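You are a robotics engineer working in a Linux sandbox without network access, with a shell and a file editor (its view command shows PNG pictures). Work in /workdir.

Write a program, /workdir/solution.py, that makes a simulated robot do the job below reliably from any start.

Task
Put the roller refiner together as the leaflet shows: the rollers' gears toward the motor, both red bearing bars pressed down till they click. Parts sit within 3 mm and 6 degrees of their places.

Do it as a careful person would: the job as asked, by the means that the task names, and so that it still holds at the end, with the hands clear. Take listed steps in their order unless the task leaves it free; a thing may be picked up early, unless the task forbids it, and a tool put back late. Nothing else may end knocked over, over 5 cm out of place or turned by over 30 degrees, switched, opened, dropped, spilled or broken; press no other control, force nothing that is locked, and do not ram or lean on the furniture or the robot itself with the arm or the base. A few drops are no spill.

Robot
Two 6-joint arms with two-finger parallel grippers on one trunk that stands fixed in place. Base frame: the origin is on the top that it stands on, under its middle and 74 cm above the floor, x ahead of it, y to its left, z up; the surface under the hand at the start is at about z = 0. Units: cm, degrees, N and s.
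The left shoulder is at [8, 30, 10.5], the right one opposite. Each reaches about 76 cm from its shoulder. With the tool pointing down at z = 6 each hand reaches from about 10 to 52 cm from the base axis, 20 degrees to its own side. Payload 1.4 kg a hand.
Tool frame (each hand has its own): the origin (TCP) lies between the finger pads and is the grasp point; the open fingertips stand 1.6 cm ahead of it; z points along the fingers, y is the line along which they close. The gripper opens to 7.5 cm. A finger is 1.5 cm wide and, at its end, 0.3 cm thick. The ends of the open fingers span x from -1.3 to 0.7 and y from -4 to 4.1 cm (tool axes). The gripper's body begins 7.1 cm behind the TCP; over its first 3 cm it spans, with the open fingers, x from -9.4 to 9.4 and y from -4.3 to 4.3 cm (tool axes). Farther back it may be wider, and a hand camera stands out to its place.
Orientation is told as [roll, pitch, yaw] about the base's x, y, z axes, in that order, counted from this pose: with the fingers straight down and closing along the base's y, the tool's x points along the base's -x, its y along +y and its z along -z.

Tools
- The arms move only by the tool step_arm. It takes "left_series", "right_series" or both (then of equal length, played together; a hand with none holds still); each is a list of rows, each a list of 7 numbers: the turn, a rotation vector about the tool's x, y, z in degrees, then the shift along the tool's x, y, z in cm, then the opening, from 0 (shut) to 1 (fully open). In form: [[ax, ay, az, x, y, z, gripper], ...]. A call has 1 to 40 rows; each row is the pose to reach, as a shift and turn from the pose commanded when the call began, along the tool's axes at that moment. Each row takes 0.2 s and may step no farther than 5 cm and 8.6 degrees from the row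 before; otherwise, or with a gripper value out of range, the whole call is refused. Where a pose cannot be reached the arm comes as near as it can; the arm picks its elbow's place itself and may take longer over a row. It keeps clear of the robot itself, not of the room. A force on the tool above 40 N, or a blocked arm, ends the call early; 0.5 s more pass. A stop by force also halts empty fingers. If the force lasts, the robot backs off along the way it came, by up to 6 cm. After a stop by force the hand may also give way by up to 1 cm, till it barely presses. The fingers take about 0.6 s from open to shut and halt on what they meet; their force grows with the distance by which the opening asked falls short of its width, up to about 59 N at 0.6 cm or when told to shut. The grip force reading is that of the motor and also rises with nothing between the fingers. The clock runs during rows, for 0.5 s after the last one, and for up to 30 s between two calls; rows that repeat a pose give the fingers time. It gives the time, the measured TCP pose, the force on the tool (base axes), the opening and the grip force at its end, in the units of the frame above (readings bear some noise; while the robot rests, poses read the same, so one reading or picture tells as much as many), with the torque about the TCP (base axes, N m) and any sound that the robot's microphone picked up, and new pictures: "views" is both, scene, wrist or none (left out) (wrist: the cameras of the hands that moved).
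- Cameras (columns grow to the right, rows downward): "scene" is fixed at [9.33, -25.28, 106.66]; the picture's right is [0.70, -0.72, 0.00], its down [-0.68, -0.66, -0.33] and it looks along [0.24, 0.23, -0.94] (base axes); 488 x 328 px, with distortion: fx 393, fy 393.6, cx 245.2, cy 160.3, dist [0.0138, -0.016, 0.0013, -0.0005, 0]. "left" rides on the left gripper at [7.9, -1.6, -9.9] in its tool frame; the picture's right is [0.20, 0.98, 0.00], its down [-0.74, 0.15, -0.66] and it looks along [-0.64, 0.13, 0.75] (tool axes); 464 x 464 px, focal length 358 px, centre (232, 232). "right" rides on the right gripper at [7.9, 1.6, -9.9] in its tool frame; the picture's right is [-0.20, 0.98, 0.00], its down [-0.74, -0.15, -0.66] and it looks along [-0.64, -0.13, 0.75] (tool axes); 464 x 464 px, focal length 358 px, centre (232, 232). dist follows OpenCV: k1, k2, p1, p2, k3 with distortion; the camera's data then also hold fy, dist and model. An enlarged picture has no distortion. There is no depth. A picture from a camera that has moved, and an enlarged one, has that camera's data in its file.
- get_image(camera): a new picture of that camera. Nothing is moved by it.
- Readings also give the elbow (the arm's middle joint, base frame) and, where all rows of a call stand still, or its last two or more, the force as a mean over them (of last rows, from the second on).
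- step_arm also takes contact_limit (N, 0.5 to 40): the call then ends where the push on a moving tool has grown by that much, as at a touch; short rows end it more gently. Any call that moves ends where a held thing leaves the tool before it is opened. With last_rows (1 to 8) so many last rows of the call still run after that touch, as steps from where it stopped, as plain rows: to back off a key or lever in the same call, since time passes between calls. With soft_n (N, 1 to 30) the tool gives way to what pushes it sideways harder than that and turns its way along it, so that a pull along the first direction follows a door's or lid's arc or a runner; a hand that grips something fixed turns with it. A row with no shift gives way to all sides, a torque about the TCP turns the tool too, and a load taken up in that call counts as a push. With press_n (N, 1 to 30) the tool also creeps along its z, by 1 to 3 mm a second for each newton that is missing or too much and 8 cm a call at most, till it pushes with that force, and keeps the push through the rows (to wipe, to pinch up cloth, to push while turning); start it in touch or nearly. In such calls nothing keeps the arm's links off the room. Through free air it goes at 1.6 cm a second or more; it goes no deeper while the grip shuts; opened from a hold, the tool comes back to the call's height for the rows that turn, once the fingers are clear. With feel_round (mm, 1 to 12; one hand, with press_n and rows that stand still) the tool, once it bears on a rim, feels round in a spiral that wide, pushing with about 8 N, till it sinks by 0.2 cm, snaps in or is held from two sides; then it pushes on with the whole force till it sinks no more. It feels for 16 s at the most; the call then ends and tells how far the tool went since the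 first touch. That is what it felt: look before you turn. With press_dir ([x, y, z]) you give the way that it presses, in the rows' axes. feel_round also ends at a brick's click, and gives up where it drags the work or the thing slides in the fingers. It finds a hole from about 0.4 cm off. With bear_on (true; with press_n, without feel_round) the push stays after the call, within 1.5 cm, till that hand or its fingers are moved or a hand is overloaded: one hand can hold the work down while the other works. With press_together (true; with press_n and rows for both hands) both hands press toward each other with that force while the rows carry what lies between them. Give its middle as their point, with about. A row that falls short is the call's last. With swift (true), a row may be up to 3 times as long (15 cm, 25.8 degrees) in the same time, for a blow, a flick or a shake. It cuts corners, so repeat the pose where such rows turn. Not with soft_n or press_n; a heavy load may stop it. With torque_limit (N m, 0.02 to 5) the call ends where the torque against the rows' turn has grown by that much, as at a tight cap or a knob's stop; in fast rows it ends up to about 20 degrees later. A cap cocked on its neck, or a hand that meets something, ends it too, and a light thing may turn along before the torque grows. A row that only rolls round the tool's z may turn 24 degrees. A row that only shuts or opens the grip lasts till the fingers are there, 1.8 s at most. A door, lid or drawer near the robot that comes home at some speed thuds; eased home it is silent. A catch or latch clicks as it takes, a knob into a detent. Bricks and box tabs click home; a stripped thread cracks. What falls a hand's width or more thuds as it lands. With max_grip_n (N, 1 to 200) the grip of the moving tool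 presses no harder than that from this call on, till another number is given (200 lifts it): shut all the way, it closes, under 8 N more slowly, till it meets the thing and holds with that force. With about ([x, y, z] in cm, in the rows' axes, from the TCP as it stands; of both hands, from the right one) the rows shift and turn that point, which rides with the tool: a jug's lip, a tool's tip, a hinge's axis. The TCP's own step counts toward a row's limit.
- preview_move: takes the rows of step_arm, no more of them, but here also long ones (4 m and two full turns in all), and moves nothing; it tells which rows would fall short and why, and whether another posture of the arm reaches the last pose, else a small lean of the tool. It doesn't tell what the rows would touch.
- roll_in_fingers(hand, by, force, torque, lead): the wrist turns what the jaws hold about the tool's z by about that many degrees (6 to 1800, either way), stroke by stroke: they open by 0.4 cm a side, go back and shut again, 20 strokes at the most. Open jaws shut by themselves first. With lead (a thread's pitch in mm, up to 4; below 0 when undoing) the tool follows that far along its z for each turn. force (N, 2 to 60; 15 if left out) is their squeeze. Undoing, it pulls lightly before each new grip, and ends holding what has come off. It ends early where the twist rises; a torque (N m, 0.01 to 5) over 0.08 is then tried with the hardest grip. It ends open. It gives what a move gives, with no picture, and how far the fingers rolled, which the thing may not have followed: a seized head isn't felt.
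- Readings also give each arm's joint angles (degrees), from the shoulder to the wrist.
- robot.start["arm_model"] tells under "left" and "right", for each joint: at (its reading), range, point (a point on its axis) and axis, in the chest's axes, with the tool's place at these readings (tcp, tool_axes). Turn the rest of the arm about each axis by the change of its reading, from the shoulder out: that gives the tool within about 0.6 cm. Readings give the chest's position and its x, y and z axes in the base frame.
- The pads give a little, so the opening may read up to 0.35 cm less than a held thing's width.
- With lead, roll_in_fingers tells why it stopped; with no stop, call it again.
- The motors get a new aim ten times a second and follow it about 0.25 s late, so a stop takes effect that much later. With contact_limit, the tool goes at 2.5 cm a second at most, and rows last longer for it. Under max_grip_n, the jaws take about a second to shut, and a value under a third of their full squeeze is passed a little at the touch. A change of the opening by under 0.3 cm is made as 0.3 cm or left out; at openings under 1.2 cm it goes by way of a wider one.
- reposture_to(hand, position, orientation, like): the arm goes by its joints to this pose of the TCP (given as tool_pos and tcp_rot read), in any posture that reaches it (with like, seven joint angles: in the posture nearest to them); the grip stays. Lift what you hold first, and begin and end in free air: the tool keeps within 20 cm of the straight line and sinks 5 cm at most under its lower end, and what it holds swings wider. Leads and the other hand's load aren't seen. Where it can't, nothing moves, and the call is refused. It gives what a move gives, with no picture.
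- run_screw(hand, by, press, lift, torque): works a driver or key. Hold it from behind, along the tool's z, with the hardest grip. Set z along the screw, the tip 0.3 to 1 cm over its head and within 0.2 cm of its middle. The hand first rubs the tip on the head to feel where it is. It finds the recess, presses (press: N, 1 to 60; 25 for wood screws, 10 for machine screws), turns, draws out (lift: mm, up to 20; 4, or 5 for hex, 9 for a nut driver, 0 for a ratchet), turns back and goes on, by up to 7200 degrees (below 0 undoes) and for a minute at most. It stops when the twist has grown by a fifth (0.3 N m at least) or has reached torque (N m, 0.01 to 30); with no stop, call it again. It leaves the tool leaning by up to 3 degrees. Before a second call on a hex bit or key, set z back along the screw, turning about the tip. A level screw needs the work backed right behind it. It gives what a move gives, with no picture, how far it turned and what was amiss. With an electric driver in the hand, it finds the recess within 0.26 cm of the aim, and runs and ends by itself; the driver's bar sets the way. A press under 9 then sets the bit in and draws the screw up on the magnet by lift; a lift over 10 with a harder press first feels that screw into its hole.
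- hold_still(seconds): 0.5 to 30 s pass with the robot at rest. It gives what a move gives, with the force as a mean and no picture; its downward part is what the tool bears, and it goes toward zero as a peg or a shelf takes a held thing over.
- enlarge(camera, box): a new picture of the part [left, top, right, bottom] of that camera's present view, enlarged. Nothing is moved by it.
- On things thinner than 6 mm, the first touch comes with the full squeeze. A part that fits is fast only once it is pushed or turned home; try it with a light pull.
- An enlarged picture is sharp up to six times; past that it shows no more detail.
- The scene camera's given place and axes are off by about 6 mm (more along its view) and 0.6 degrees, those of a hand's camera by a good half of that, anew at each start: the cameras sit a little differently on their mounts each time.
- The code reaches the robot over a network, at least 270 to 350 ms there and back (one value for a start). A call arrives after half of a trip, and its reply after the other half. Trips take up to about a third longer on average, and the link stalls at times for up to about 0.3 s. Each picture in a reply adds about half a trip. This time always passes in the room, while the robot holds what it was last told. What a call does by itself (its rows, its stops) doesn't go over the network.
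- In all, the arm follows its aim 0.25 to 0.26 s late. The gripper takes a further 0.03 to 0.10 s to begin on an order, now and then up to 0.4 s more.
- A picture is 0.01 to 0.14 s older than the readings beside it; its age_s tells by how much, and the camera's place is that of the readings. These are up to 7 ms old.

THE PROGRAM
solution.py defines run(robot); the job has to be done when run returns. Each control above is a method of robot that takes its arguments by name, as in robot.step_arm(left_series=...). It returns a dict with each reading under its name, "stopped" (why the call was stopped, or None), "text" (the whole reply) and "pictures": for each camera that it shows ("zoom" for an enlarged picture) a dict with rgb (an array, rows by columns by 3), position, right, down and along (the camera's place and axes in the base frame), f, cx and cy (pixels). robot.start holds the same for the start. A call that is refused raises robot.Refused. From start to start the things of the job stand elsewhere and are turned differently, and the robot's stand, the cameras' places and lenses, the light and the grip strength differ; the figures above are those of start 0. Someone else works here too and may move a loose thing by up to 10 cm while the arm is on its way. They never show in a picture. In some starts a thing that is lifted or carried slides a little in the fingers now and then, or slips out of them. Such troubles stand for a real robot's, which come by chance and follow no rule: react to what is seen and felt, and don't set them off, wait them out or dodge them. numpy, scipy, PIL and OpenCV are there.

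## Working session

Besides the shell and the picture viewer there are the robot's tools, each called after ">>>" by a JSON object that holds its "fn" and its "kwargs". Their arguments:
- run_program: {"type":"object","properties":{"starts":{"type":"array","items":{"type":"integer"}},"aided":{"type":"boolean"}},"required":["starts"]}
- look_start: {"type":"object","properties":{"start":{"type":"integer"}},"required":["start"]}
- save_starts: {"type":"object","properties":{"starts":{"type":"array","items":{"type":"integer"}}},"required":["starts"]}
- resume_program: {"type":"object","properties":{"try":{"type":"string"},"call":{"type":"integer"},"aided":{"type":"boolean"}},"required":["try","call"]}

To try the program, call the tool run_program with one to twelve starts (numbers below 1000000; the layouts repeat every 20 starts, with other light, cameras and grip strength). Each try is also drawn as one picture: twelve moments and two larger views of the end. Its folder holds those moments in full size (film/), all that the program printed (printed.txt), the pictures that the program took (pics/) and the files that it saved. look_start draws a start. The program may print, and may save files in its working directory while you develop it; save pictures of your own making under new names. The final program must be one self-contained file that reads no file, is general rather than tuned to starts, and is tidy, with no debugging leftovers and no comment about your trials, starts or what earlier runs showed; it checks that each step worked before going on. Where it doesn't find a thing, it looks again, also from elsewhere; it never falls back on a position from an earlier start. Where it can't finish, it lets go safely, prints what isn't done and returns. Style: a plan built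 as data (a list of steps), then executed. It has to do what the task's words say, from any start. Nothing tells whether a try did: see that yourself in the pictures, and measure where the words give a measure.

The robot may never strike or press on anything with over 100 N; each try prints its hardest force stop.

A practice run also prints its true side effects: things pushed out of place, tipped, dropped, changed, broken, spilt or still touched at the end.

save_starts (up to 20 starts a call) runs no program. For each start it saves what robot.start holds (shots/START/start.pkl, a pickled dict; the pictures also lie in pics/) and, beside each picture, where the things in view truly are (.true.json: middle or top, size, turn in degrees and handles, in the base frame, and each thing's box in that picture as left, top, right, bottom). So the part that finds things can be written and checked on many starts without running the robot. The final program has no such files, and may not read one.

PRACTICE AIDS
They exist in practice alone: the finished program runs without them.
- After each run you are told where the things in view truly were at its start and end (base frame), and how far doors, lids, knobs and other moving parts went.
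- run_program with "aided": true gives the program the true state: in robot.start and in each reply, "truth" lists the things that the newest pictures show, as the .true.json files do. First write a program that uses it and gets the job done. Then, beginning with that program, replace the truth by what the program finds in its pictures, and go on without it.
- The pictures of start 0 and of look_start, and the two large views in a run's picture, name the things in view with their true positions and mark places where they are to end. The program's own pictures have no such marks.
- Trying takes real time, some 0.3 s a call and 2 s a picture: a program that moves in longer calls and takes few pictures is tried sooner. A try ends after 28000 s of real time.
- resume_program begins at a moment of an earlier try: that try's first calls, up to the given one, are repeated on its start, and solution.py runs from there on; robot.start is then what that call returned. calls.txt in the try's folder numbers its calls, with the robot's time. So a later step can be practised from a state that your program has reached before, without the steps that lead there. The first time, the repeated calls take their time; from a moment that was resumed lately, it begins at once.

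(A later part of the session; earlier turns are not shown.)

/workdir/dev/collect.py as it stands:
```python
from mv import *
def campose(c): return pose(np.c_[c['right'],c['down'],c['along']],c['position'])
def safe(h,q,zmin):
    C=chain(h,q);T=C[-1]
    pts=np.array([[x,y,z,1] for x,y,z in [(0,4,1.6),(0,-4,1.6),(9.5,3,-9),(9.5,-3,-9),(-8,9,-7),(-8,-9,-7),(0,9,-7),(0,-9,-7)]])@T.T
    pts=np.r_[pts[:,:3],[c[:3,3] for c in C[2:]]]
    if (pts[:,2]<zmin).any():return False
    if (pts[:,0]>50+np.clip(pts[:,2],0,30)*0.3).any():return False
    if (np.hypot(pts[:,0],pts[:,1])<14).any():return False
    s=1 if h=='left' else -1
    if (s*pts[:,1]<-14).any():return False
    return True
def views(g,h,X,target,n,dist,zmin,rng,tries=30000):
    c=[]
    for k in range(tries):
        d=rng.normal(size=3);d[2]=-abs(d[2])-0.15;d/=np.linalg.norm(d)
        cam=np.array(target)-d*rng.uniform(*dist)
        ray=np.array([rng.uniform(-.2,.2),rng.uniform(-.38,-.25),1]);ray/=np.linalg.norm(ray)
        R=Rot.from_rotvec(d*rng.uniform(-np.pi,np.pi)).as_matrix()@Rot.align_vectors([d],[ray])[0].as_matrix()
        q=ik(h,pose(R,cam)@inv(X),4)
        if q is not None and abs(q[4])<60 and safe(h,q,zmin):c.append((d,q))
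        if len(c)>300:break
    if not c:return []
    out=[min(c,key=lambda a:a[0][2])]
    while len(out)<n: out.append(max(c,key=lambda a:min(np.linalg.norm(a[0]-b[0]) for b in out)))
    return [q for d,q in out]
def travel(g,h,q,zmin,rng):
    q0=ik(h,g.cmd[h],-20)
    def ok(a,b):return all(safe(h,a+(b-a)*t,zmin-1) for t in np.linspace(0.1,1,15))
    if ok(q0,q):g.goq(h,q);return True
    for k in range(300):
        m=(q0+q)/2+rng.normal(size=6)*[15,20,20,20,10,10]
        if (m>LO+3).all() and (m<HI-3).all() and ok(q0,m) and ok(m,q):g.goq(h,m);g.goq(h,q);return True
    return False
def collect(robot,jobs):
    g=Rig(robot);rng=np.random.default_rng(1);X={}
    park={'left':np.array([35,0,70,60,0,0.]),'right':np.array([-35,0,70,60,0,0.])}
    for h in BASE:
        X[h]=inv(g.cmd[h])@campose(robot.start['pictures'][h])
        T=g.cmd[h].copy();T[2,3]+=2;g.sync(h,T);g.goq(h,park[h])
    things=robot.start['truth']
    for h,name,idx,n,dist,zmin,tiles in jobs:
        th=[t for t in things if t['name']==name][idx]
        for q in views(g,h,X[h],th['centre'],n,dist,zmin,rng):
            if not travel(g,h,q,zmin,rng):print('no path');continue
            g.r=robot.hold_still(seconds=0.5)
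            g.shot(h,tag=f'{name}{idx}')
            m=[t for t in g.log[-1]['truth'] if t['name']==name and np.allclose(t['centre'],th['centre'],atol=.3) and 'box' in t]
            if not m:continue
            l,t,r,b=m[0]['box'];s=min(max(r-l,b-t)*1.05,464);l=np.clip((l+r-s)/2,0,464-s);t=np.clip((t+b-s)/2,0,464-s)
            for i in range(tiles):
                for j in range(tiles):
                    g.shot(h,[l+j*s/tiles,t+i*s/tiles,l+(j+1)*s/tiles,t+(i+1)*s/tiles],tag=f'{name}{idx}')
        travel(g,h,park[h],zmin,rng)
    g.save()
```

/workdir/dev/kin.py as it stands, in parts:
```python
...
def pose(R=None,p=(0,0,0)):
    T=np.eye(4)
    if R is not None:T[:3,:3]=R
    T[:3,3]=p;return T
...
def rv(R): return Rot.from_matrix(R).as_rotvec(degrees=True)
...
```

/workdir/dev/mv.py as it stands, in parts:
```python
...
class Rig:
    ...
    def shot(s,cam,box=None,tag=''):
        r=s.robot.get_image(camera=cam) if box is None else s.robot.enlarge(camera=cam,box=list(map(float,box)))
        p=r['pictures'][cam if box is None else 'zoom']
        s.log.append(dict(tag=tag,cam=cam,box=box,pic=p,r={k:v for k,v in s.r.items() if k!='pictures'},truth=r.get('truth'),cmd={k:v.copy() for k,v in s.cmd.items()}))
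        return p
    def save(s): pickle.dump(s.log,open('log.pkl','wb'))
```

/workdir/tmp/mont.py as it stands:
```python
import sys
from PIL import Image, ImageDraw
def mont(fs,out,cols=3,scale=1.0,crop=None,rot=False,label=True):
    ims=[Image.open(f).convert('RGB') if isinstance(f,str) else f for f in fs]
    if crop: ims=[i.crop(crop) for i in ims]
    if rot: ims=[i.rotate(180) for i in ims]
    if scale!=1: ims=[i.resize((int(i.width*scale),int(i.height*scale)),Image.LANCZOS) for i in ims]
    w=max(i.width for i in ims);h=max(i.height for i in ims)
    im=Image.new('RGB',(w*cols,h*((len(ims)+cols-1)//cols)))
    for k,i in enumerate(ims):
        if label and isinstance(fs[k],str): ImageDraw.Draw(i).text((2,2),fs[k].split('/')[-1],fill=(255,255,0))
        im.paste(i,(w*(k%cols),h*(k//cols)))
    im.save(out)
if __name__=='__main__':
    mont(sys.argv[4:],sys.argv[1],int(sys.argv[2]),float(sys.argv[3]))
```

View /workdir/tmp/z.png

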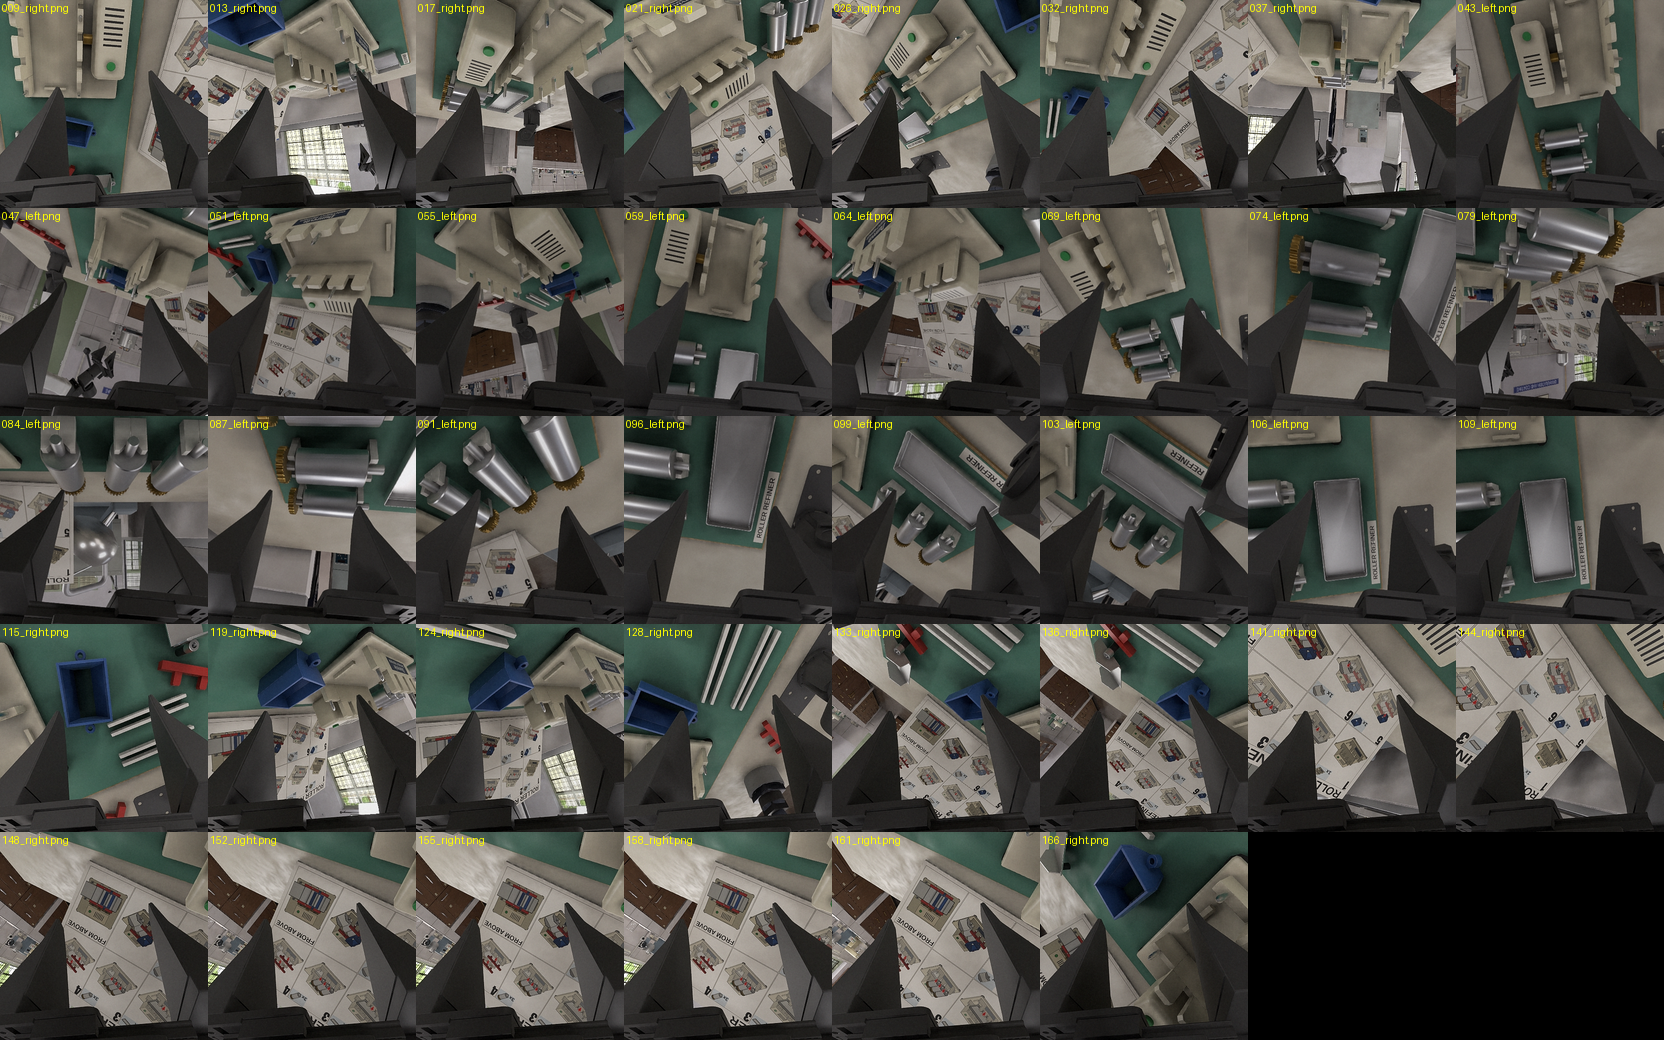

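```bash
cd /workdir; python3 - <<'E'
s=open('dev/collect.py').read()
s=s.replace("    if (pts[:,2]<zmin).any():return False\n","    if (pts[:,2]<zmin).any():return False\n    w=rz(-q[0])@(C[4][:3,3]-BASE[h])\n    if w[0]<12 or q[1]<-45 or q[2]>140 or q[2]<25:return False\n    if (np.hypot(pts[:8,0]-BASE[h][0],pts[:8,1]-BASE[h][1])<13).any():return False\n")
a=s.index("            g.shot(h,tag=f'{name}{idx}')");b=s.index("        travel(g,h,park[h],zmin,rng)")
s=s[:a]+'''            c=g.shot(h,tag=f'{name}{idx}')
            p=(np.array(th['centre'])-c['position'])@campose(c)[:3,:3];u=232+c['f']*p[:2]/p[2];rad=c['f']*(np.linalg.norm(th['size'])/2+1)/p[2]+10
            s=464//tiles;big=np.array(Image.fromarray(c['rgb']).resize((464*tiles,464*tiles),Image.BICUBIC))
            for i in range(tiles):
                for j in range(tiles):
                    if i*s>260 or np.hypot(max(abs((j+.5)*s-u[0])-s/2,0),max(abs((i+.5)*s-u[1])-s/2,0))>rad*.85:continue
                    z=robot.enlarge(camera=h,box=[j*s,i*s,(j+1)*s,(i+1)*s])['pictures']['zoom']
                    assert abs(z['f']-tiles*c['f'])<1 and abs(z['cx']-(232-j*s)*tiles)<.6,(z['f'],z['cx'],z['cy'],i,j)
                    big[i*464:(i+1)*464,j*464:(j+1)*464]=z['rgb']
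            g.log[-1]['big']=dict(c,rgb=big,f=c['f']*tiles,cx=232*tiles,cy=232*tiles);g.save()
'''+s[b:]
s=s.replace("from mv import *","from mv import *\nfrom PIL import Image")
s=s.replace("if q is not None and abs(q[4])<60","if q is not None and abs(q[4])<55")
open('dev/collect.py','w').write(s)
E
cat > solution.py <<'E'
import sys;sys.path.insert(0,'/workdir/dev')
from collect import *
def run(robot):
    collect(robot,[('right','roller refiner',0,6,(28,38),14,4),('left','roller refiner',0,6,(28,38),14,4),
     ('left','refiner roller',1,5,(20,28),10,4),('left','drip pan',0,4,(22,30),10,4),
     ('right','feed hopper',0,6,(18,28),9,4),('right','take-off chute',0,8,(18,28),9,4),('right','bearing bar',0,6,(18,28),9,4)])
E
```

```text
(no output)
```

>>> {"fn": "run_program", "kwargs": {"starts": [15], "aided": true}}

```text
start 15: the program ran to its end; ended at 507 s after 479 calls; force stops 0; side effects: none; picture: runs/008_start15/film.png
truly, at the start (base frame, cm): drip pan middle [20.3, 23.0, 1.7], turned -90.0 degrees; refiner roller middle [32.6, 16.0, 4.0], turned -90.0 degrees; refiner roller middle [32.6, 23.0, 4.0], turned -90.0 degrees; refiner roller middle [32.6, 30.0, 4.0], turned -90.0 degrees; feed hopper middle [28.4, -19.2, 3.0], turned -104.0 degrees; take-off chute middle [33.5, -33.8, 3.6], turned -90.0 degrees; bearing bar middle [24.4, -35.7, 1.5], turned 62.0 degrees; bearing bar middle [4.4, -13.8, 0.6], turned -32.0 degrees; refiner leaflet middle [56.5, -7.3, 13.3], turned -97.0 degrees; roller refiner middle [28.1, -2.1, 6.2], turned -90.0 degrees; roller kit board middle [27.5, -2.5, 2.2], turned -90.0 degrees
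truly, at the end (base frame, cm): drip pan middle [20.3, 23.0, 1.7], turned -90.0 degrees; refiner roller middle [32.6, 16.0, 4.0], turned -90.0 degrees; refiner roller middle [32.6, 23.0, 4.0], turned -90.0 degrees; refiner roller middle [32.6, 30.0, 4.0], turned -90.0 degrees; feed hopper middle [28.4, -19.2, 3.0], turned -104.0 degrees; take-off chute middle [33.5, -33.8, 3.6], turned -90.0 degrees; bearing bar middle [24.4, -35.7, 1.5], turned 62.0 degrees; bearing bar middle [4.4, -13.8, 0.6], turned -32.0 degrees
```

```bash
cd /workdir; cat runs/008_start15/printed.txt; mkdir -p big; python3 -c "
import pickle,sys;sys.path.insert(0,'tmp')
from mont import mont
from PIL import Image
L=pickle.load(open('runs/008_start15/log.pkl','rb'))
for i,l in enumerate(L): Image.fromarray(l['big']['rgb']).save(f'big/{i:02d}.png');print(i,l['tag'],l['cam'],end='; ')
mont([f'big/{i:02d}.png' for i in range(len(L))],'tmp/z.png',7,0.14,crop=(0,0,1856,1392))
"
```

```text
0 roller refiner0 right; 1 roller refiner0 right; 2 roller refiner0 right; 3 roller refiner0 right; 4 roller refiner0 right; 5 roller refiner0 right; 6 roller refiner0 left; 7 roller refiner0 left; 8 roller refiner0 left; 9 roller refiner0 left; 10 roller refiner0 left; 11 roller refiner0 left; 12 refiner roller1 left; 13 refiner roller1 left; 14 refiner roller1 left; 15 refiner roller1 left; 16 refiner roller1 left; 17 drip pan0 left; 18 drip pan0 left; 19 drip pan0 left; 20 drip pan0 left; 21 feed hopper0 right; 22 feed hopper0 right; 23 feed hopper0 right; 24 feed hopper0 right; 25 feed hopper0 right; 26 feed hopper0 right; 27 take-off chute0 right; 28 take-off chute0 right; 29 take-off chute0 right; 30 take-off chute0 right; 31 take-off chute0 right; 32 take-off chute0 right; 33 take-off chute0 right; 34 take-off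 chute0 right; 35 bearing bar0 right; 36 bearing bar0 right; 37 bearing bar0 right; 38 bearing bar0 right; 39 bearing bar0 right; 40 bearing bar0 right; 
```

View /workdir/tmp/z.png

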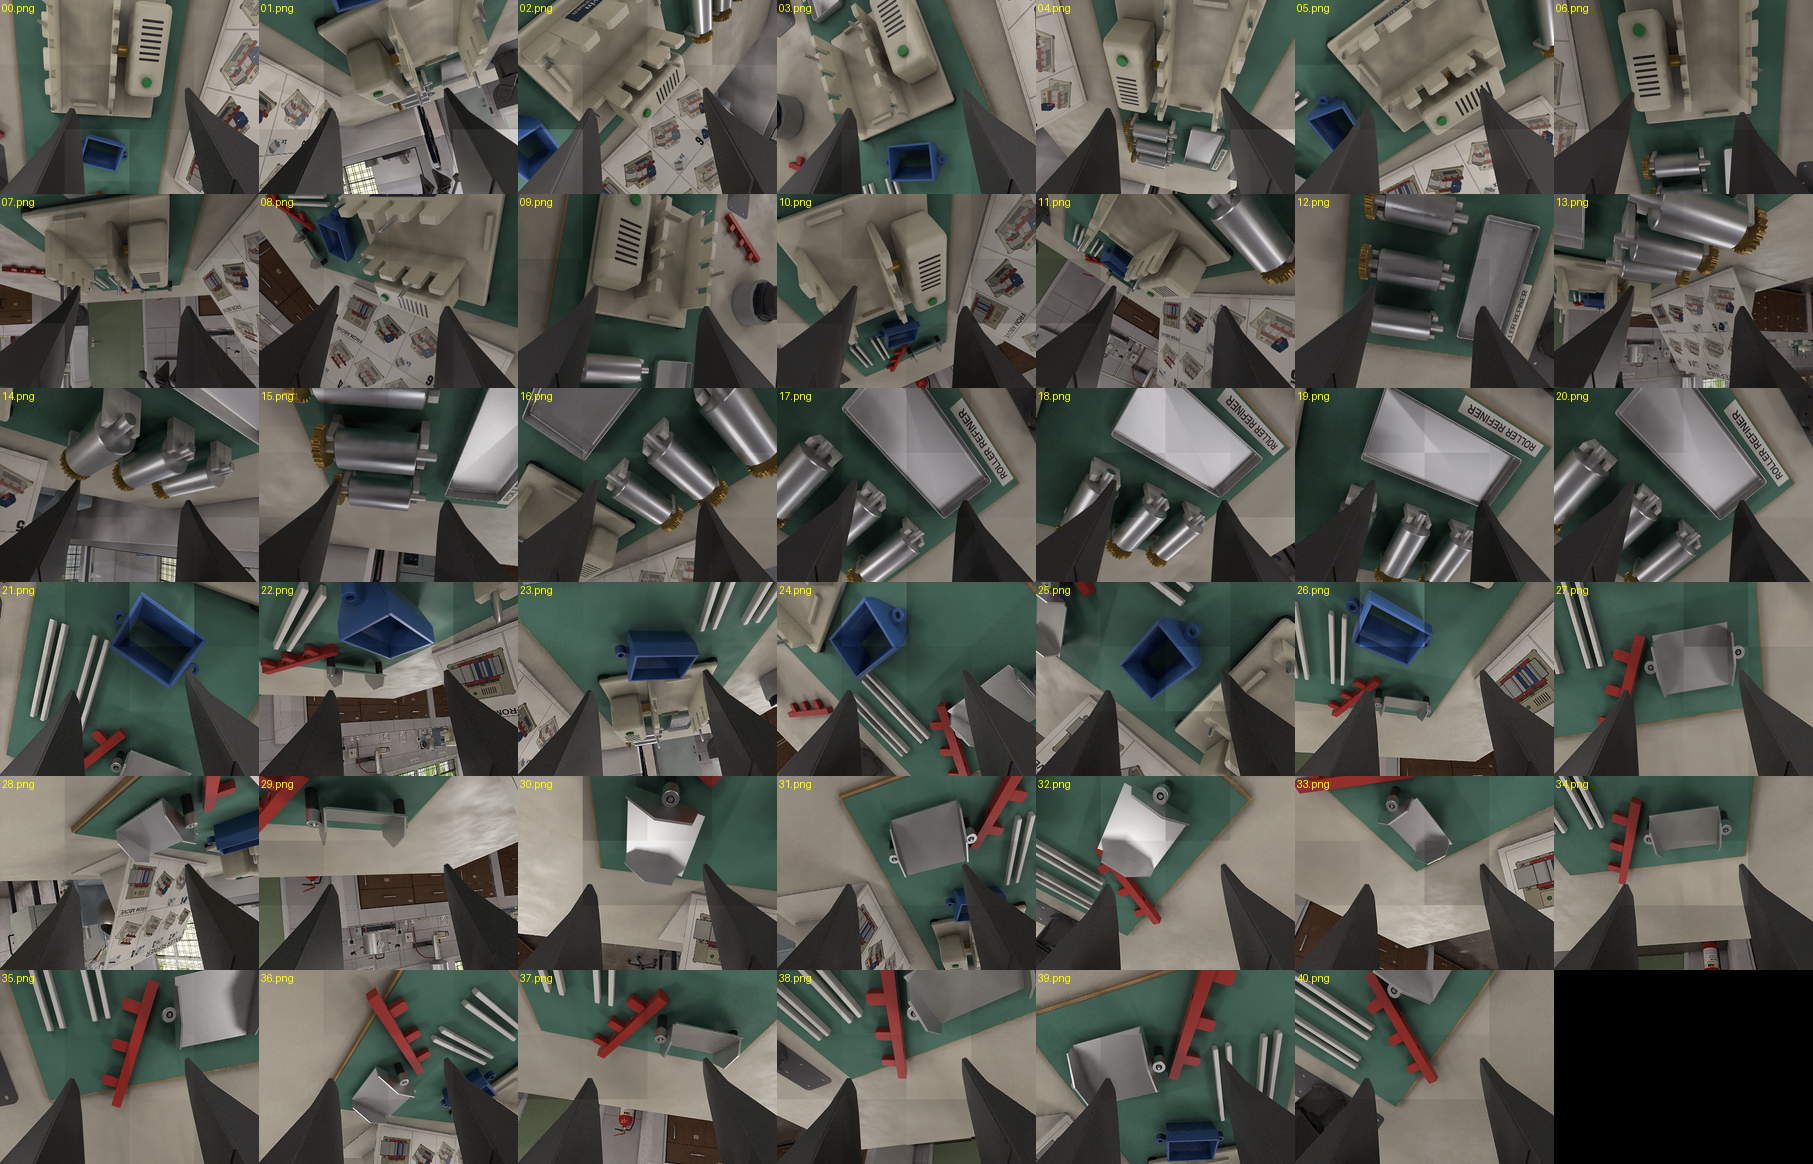

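```bash
cd /workdir; python3 -c "
import sys;sys.path.insert(0,'tmp')
from mont import mont
from PIL import Image
c=lambda i,b:Image.open(f'big/{i:02d}.png').crop(b).rotate(180)
mont([c(5,(200,0,1600,1100)),c(3,(0,0,1400,1100)),c(0,(100,0,1500,1100)),c(10,(0,0,1400,1100))],'tmp/z.png',2,0.68)
"
```

```text
(no output)
```

View /workdir/tmp/z.png

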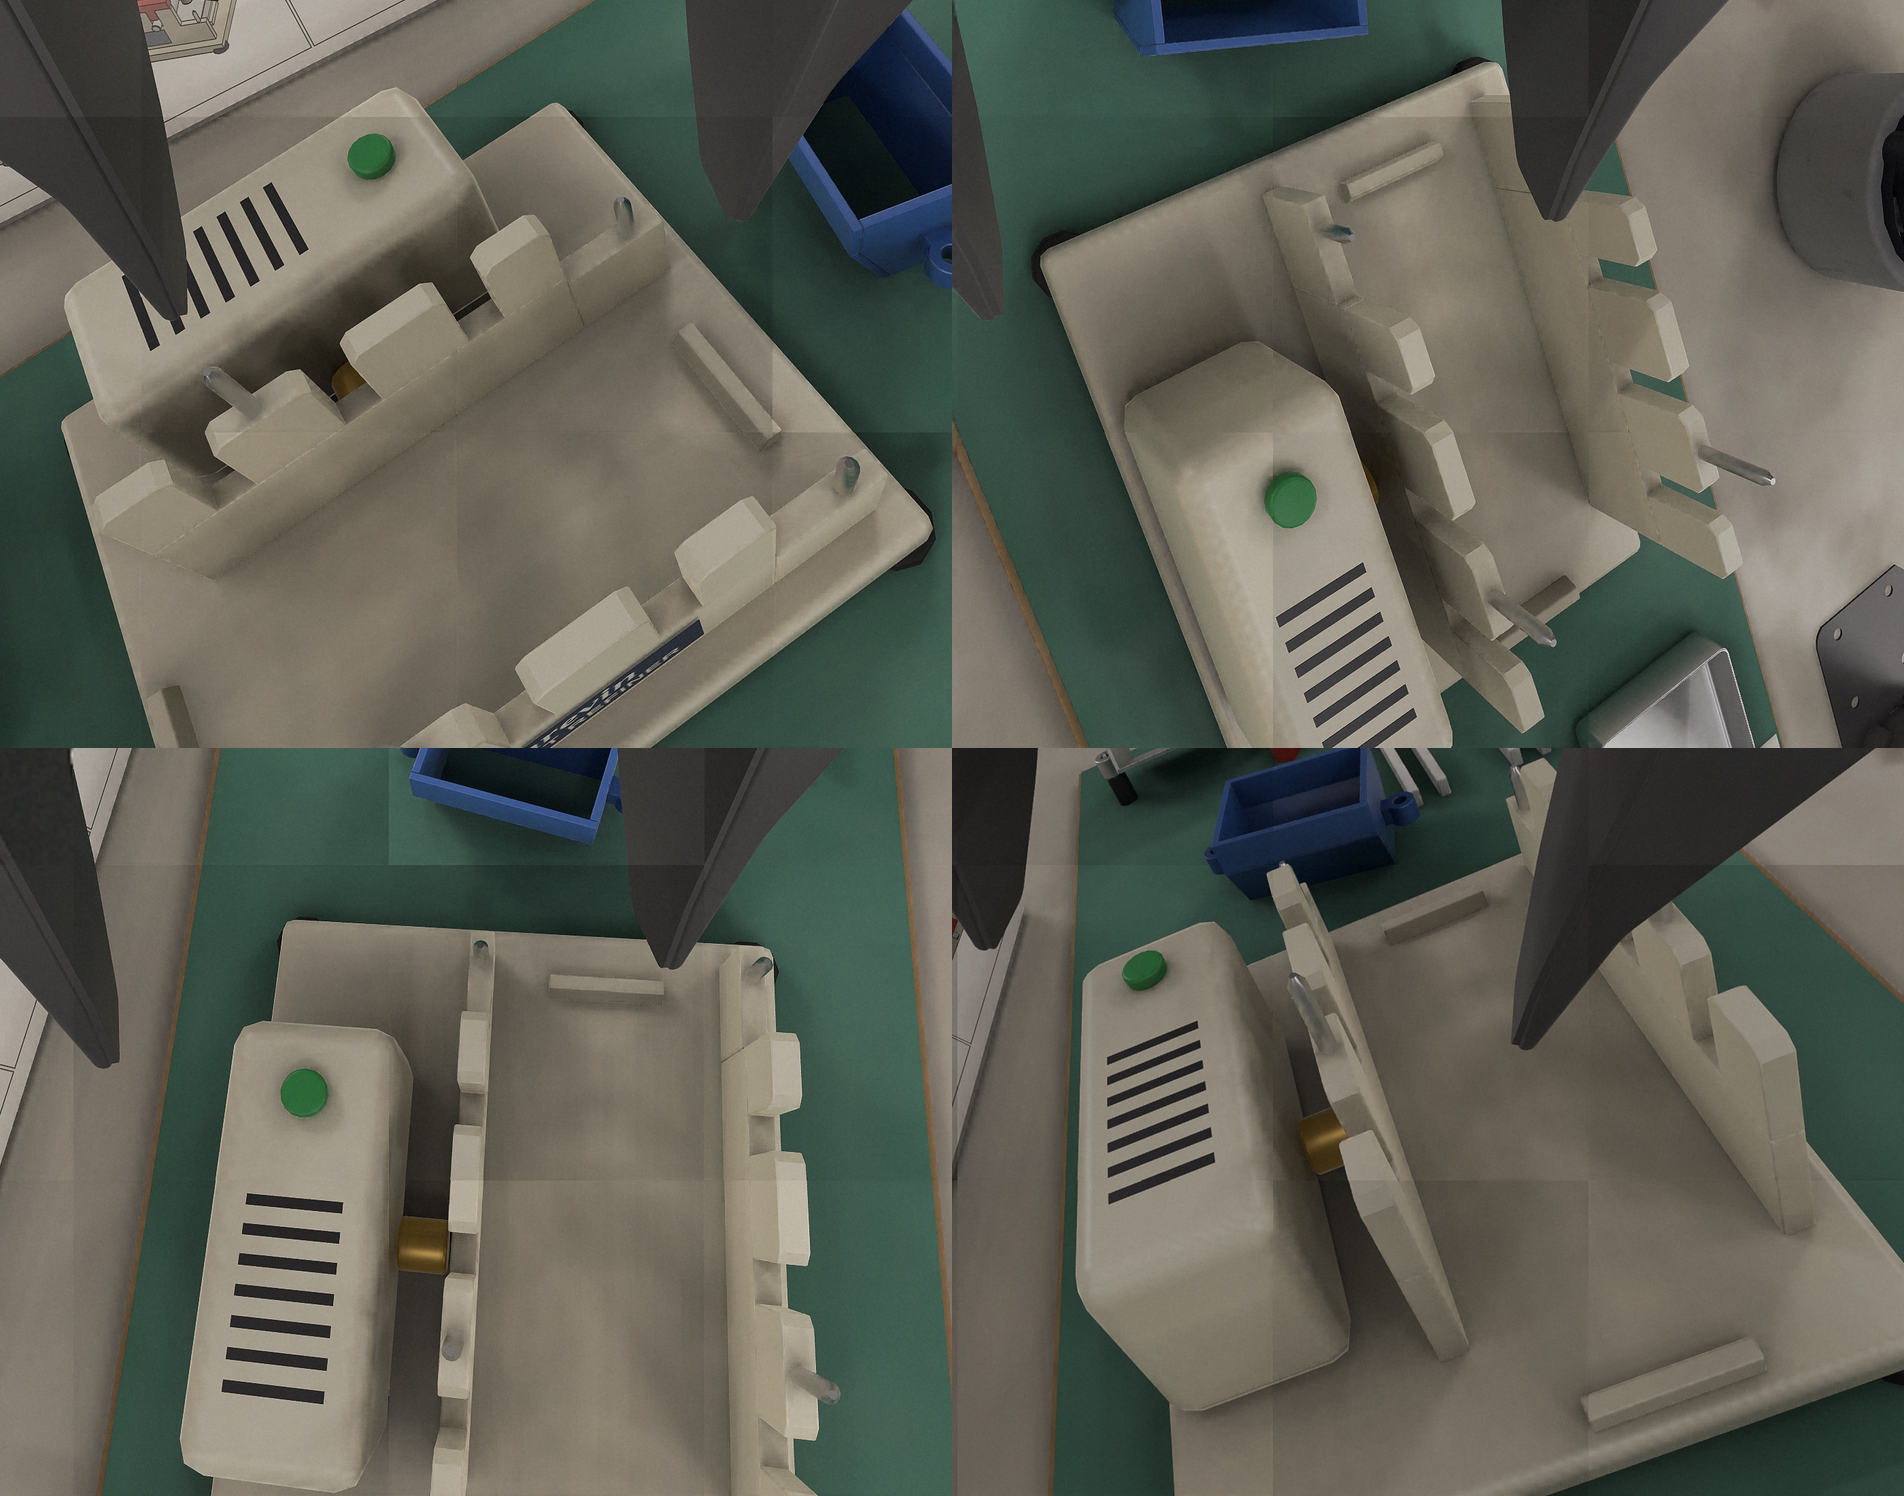

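```bash
cd /workdir; python3 -c "
import sys;sys.path.insert(0,'tmp')
from mont import mont
from PIL import Image
c=lambda i,x,y,s=900:Image.open(f'big/{i:02d}.png').crop((x,y,x+s,y+s*3//4)).rotate(180).resize((630,472),Image.LANCZOS)
mont([c(21,680,40,950),c(22,480,0),c(24,300,50),c(27,800,280),c(28,700,50,800),c(29,250,0),c(30,650,0,1050),c(31,650,100),c(33,550,50),c(15,300,100,1100),c(14,300,0,1000),c(19,400,0,1250)],'tmp/z.png',3,1)
"
```

```text
(no output)
```

View /workdir/tmp/z.png

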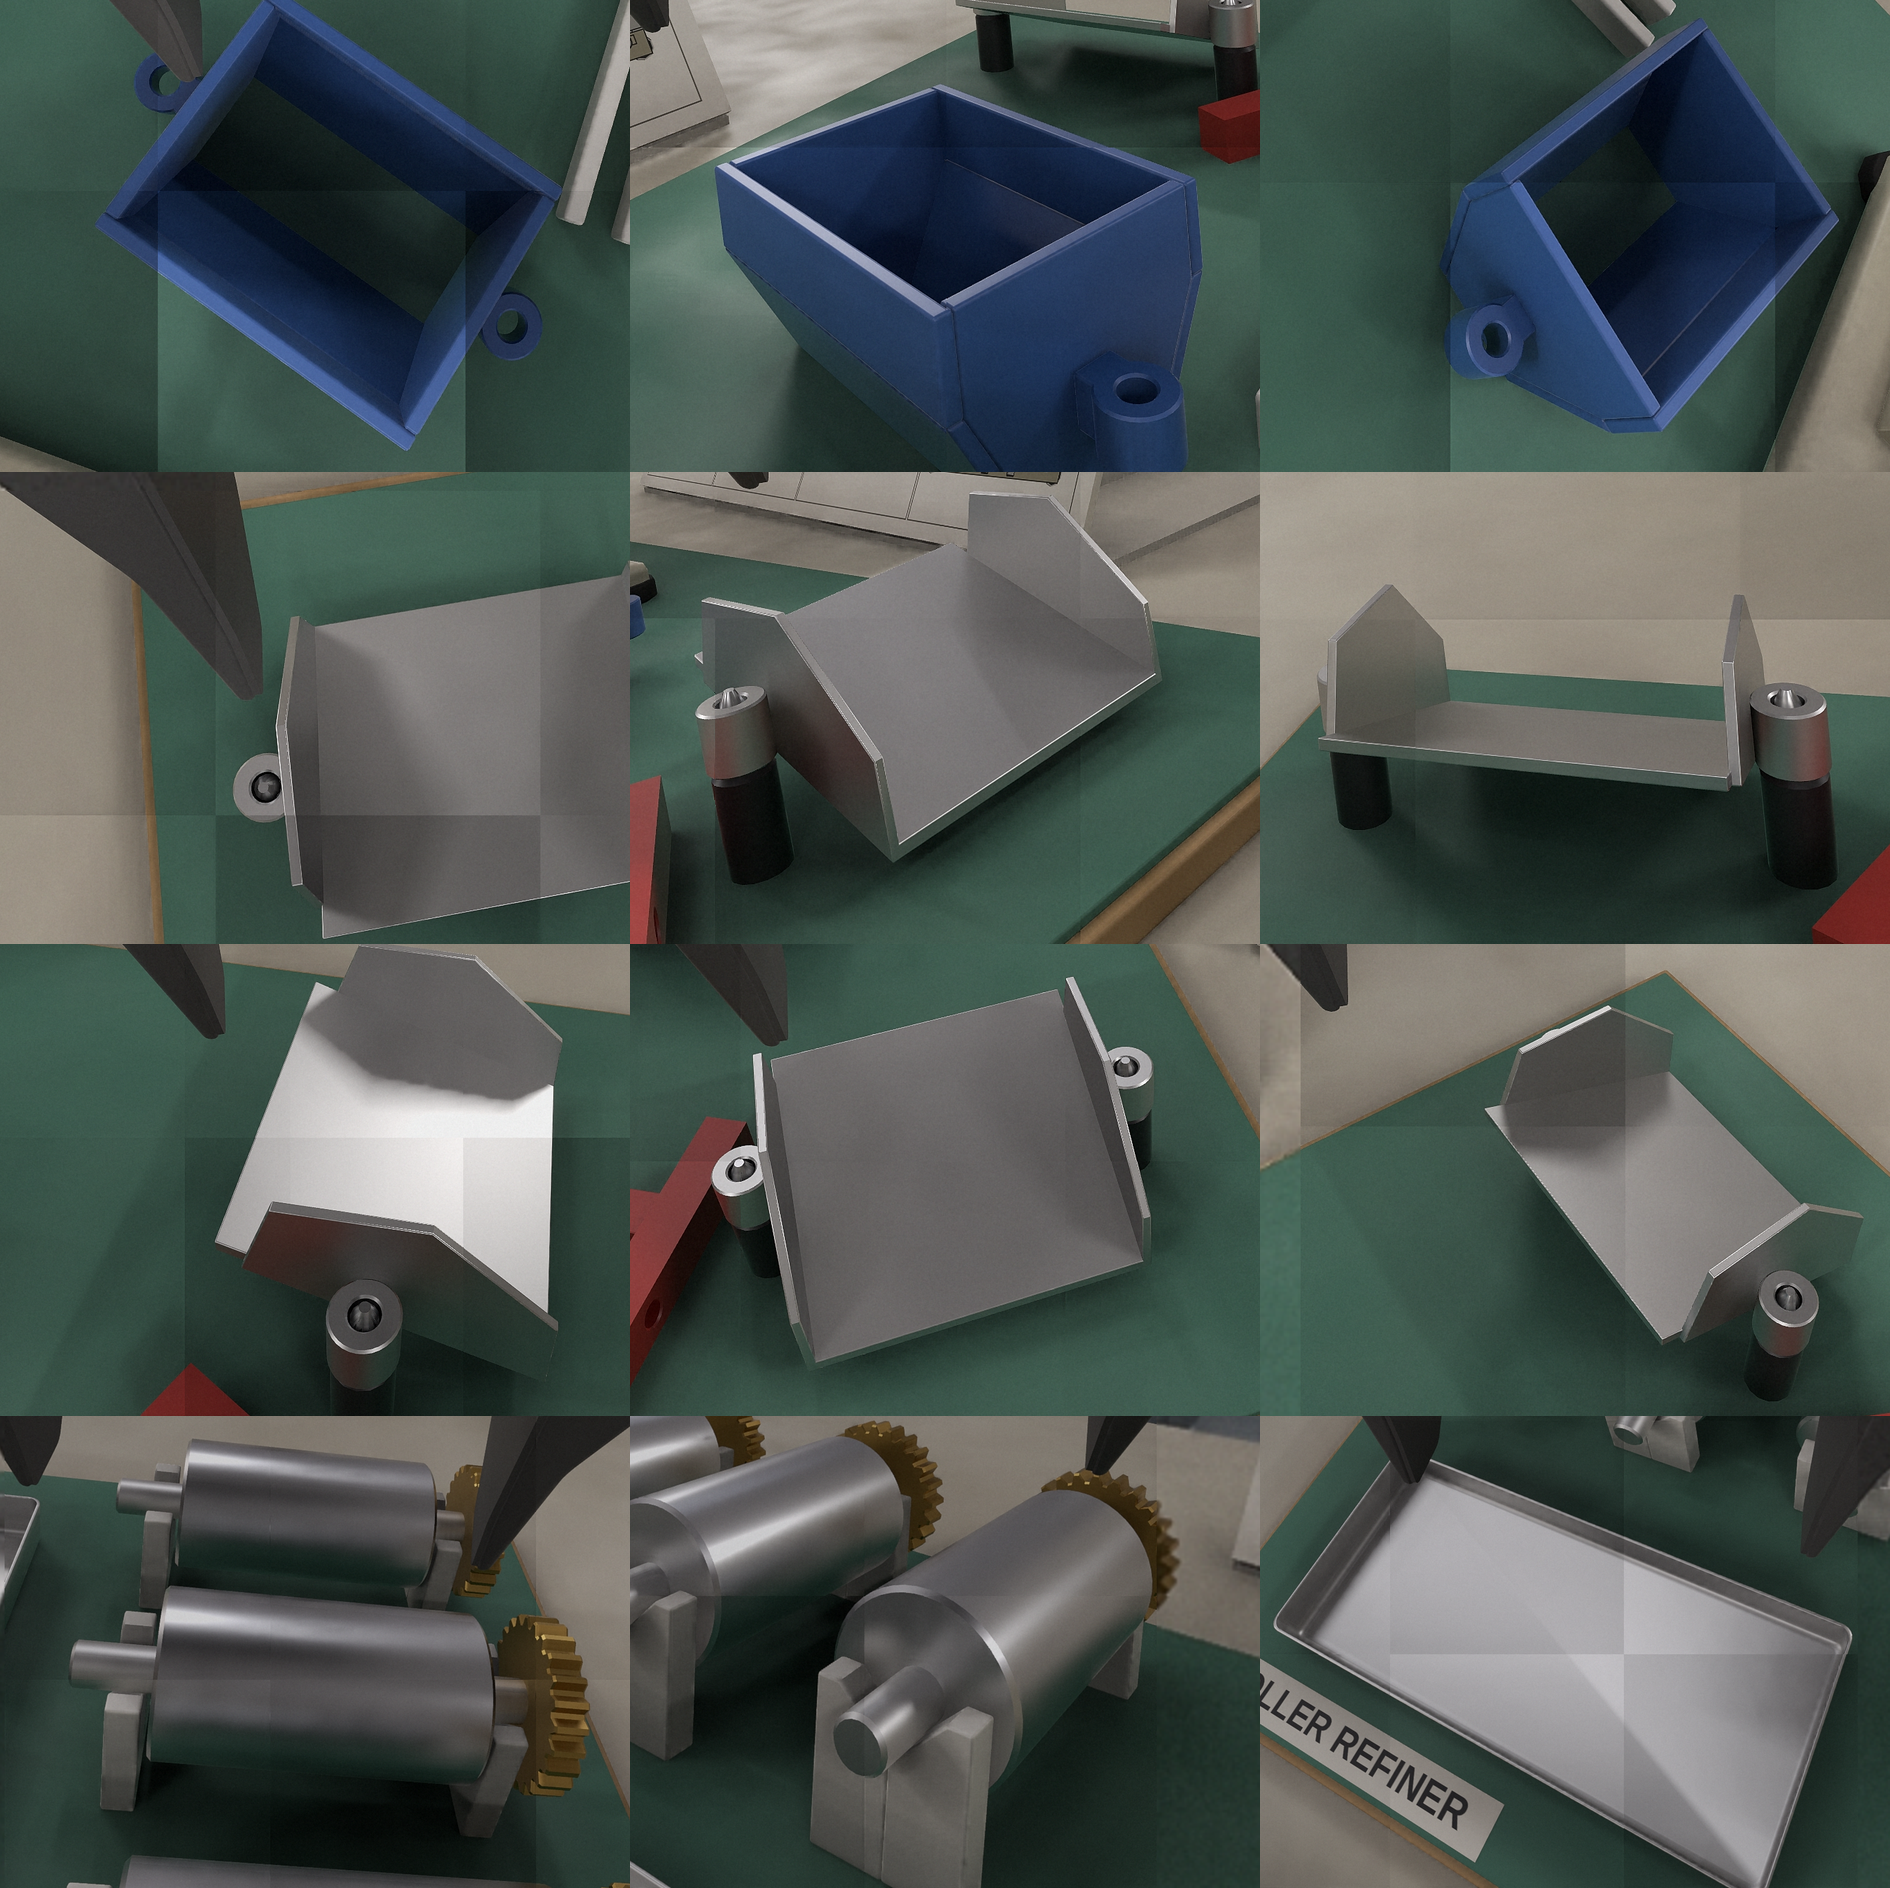

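```bash
cd /workdir
cat > tmp/ba.py <<'E'
import sys,pickle;sys.path.insert(0,'dev')
from kin import *
from scipy.optimize import least_squares
np.set_printoptions(precision=2,suppress=True,linewidth=150)
L=pickle.load(open('runs/008_start15/log.pkl','rb'))
def campose(c): return pose(np.c_[c['right'],c['down'],c['along']],c['position'])
def ba(obs,conv,origin):
    views=sorted(conv);names=list(obs)
    C0={v:campose(L[v]['big']) for v in views};f=L[0]['big']['f']
    def res(x):
        out=[];C={v:C0[v]@pose(Rot.from_rotvec(x[6*i:6*i+3],degrees=True).as_matrix(),x[6*i+3:6*i+6]) for i,v in enumerate(views)}
        for i in range(len(views)):out+=list(x[6*i:6*i+3]/3)+list(x[6*i+3:6*i+6]/.6)
        for k,n in enumerate(names):
            P=x[6*len(views)+3*k:][:3]
            for v,uv in obs[n].items():
                p=(P-C[v][:3,3])@C[v][:3,:3];out+=list((928+f*p[:2]/p[2]-conv[v](*uv))/4)
        return np.array(out)
    x=least_squares(res,np.r_[np.zeros(6*len(views)),np.tile(origin,len(names))+np.tile([0,0,3],len(names))],loss='soft_l1').x
    print('rms',np.sqrt(np.mean(res(x)**2)));print(x[:6*len(views)].reshape(-1,6))
    return {n:x[6*len(views)+3*k:][:3]-origin for k,n in enumerate(names)}
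if __name__=='__main__':
  cv=lambda x1,ox,oy:(lambda u,v:np.array([x1-(u-ox)/.68,1100-(v-oy)/.68]))
  conv={5:cv(1600,0,0),3:cv(1400,952,0),0:cv(1500,0,748),10:cv(1400,952,748)}
  obs={'button':{5:(371,155),3:(1290,502),0:(304,1093),10:(1144,969)},
  'v1+':{5:(270,185),3:(1279,622),0:(247,1199),10:(1107,1060)},'v1-':{5:(302,250),3:(1364,567),0:(343,1208),10:(1198,1025)},
  'v7-':{5:(154,348),0:(324,1398),10:(1214,1158)},'v7+':{0:(223,1386),10:(1109,1199)},
  'btall':{5:(208,373),3:(1553,641),0:(452,1348),10:(1294,976)},'ftall':{3:(1772,481),0:(835,1394)},
  'blow':{5:(622,201),3:(1349,236),0:(481,945)},'flow':{5:(850,462),0:(768,962),10:(1516,770)},
  'c+-':{5:(556,104),3:(1042,258),0:(287,922)},'c--':{5:(930,520),3:(1498,64),0:(768,948)},
  'bwall_in_bot+':{5:(213,578),10:(1468,1353)},'fwall_in_bot+':{3:(1590,502),10:(1784,1233)},
  'stop-a':{5:(686,324),0:(550,976),3:(1342,186),10:(1382,928)},'stop-b':{5:(780,434),0:(663,982),3:(1440,143),10:(1486,892)},
  'stop+b':{10:(1752,1338),3:(1566,576)},
  'ft3 top out-':{5:(632,603),0:(803,1154),3:(1668,296)},'ft3 top out+':{5:(531,681),0:(809,1265),3:(1686,360)},
  'bt4 top in-':{5:(544,233),0:(486,1013),3:(1412,317)},'bt3 top in+':{5:(356,350),0:(478,1232),3:(1474,500)},
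  'bwall low in top':{5:(665,223),0:(494,932),3:(1303,182)},'bwall step in':{5:(567,282),3:(1352,298)},
  'slot3 front bottom in+':{5:(645,606),0:(750,1153),3:(1588,281)},
  'motor top ++':{5:(68,295),0:(185,1462),10:(1078,1290)},'motor top +-':{5:(398,90),0:(243,1024),3:(1128,402)},
  }
  P=ba(obs,conv,np.array([28.1,-2.1,0.9]))
  # level the frame
  z=np.cross(P['c--']-P['c+-'],P['bwall_in_bot+']-P['c+-']);z/=np.linalg.norm(z)*np.sign(z[2]);x=P['c+-']-P['c--'];x/=np.linalg.norm(x);R=np.array([x,np.cross(z,x),z]);print(rv(R))
  for n in P:print(n.ljust(24),R@P[n])
E
python3 tmp/ba.py
```

```text
rms 1.3558141797216274
[[-3.66 -0.56 -1.46 -0.13  0.14  0.54]
 [-1.47 -0.91 -0.42 -0.41 -0.17 -0.01]
 [-2.02 -1.55 -3.49 -0.68  0.19  0.09]
 [ 2.38 -2.65 -0.07  0.58 -0.11 -1.03]]
[-0.42  0.03  1.31]
button                   [ 5.82 -3.49  9.38]
v1+                      [ 7.16 -0.46  9.1 ]
v1-                      [ 4.4  -0.44  9.05]
v7-                      [4.4  4.37 8.98]
v7+                      [7.17 4.35 8.98]
btall                    [ 0.94  2.56 11.69]
ftall                    [-7.81  2.56 11.73]
blow                     [ 1.   -8.73  7.5 ]
flow                     [-7.83 -8.77  7.42]
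c+-                      [  8.71 -10.58   2.56]
c--                      [ -9.1  -10.58   2.56]
bwall_in_bot+            [0.72 7.22 2.56]
fwall_in_bot+            [-7.37  7.14  2.53]
stop-a                   [-1.3  -8.9   3.15]
stop-b                   [-5.39 -8.89  3.01]
stop+b                   [-5.38  9.18  2.64]
ft3 top out-             [-7.98 -2.92  9.32]
ft3 top out+             [-8.04 -0.32  9.17]
bt4 top in-              [ 0.65 -6.24  8.98]
bt3 top in+              [ 0.62 -0.38  9.14]
bwall low in top         [ 0.82 -9.98  5.01]
bwall step in            [ 0.76 -6.3   5.73]
slot3 front bottom in+   [-7.5  -3.11  6.17]
motor top ++             [8.04 6.31 8.7 ]
motor top +-             [ 8.76 -6.06  6.89]
```

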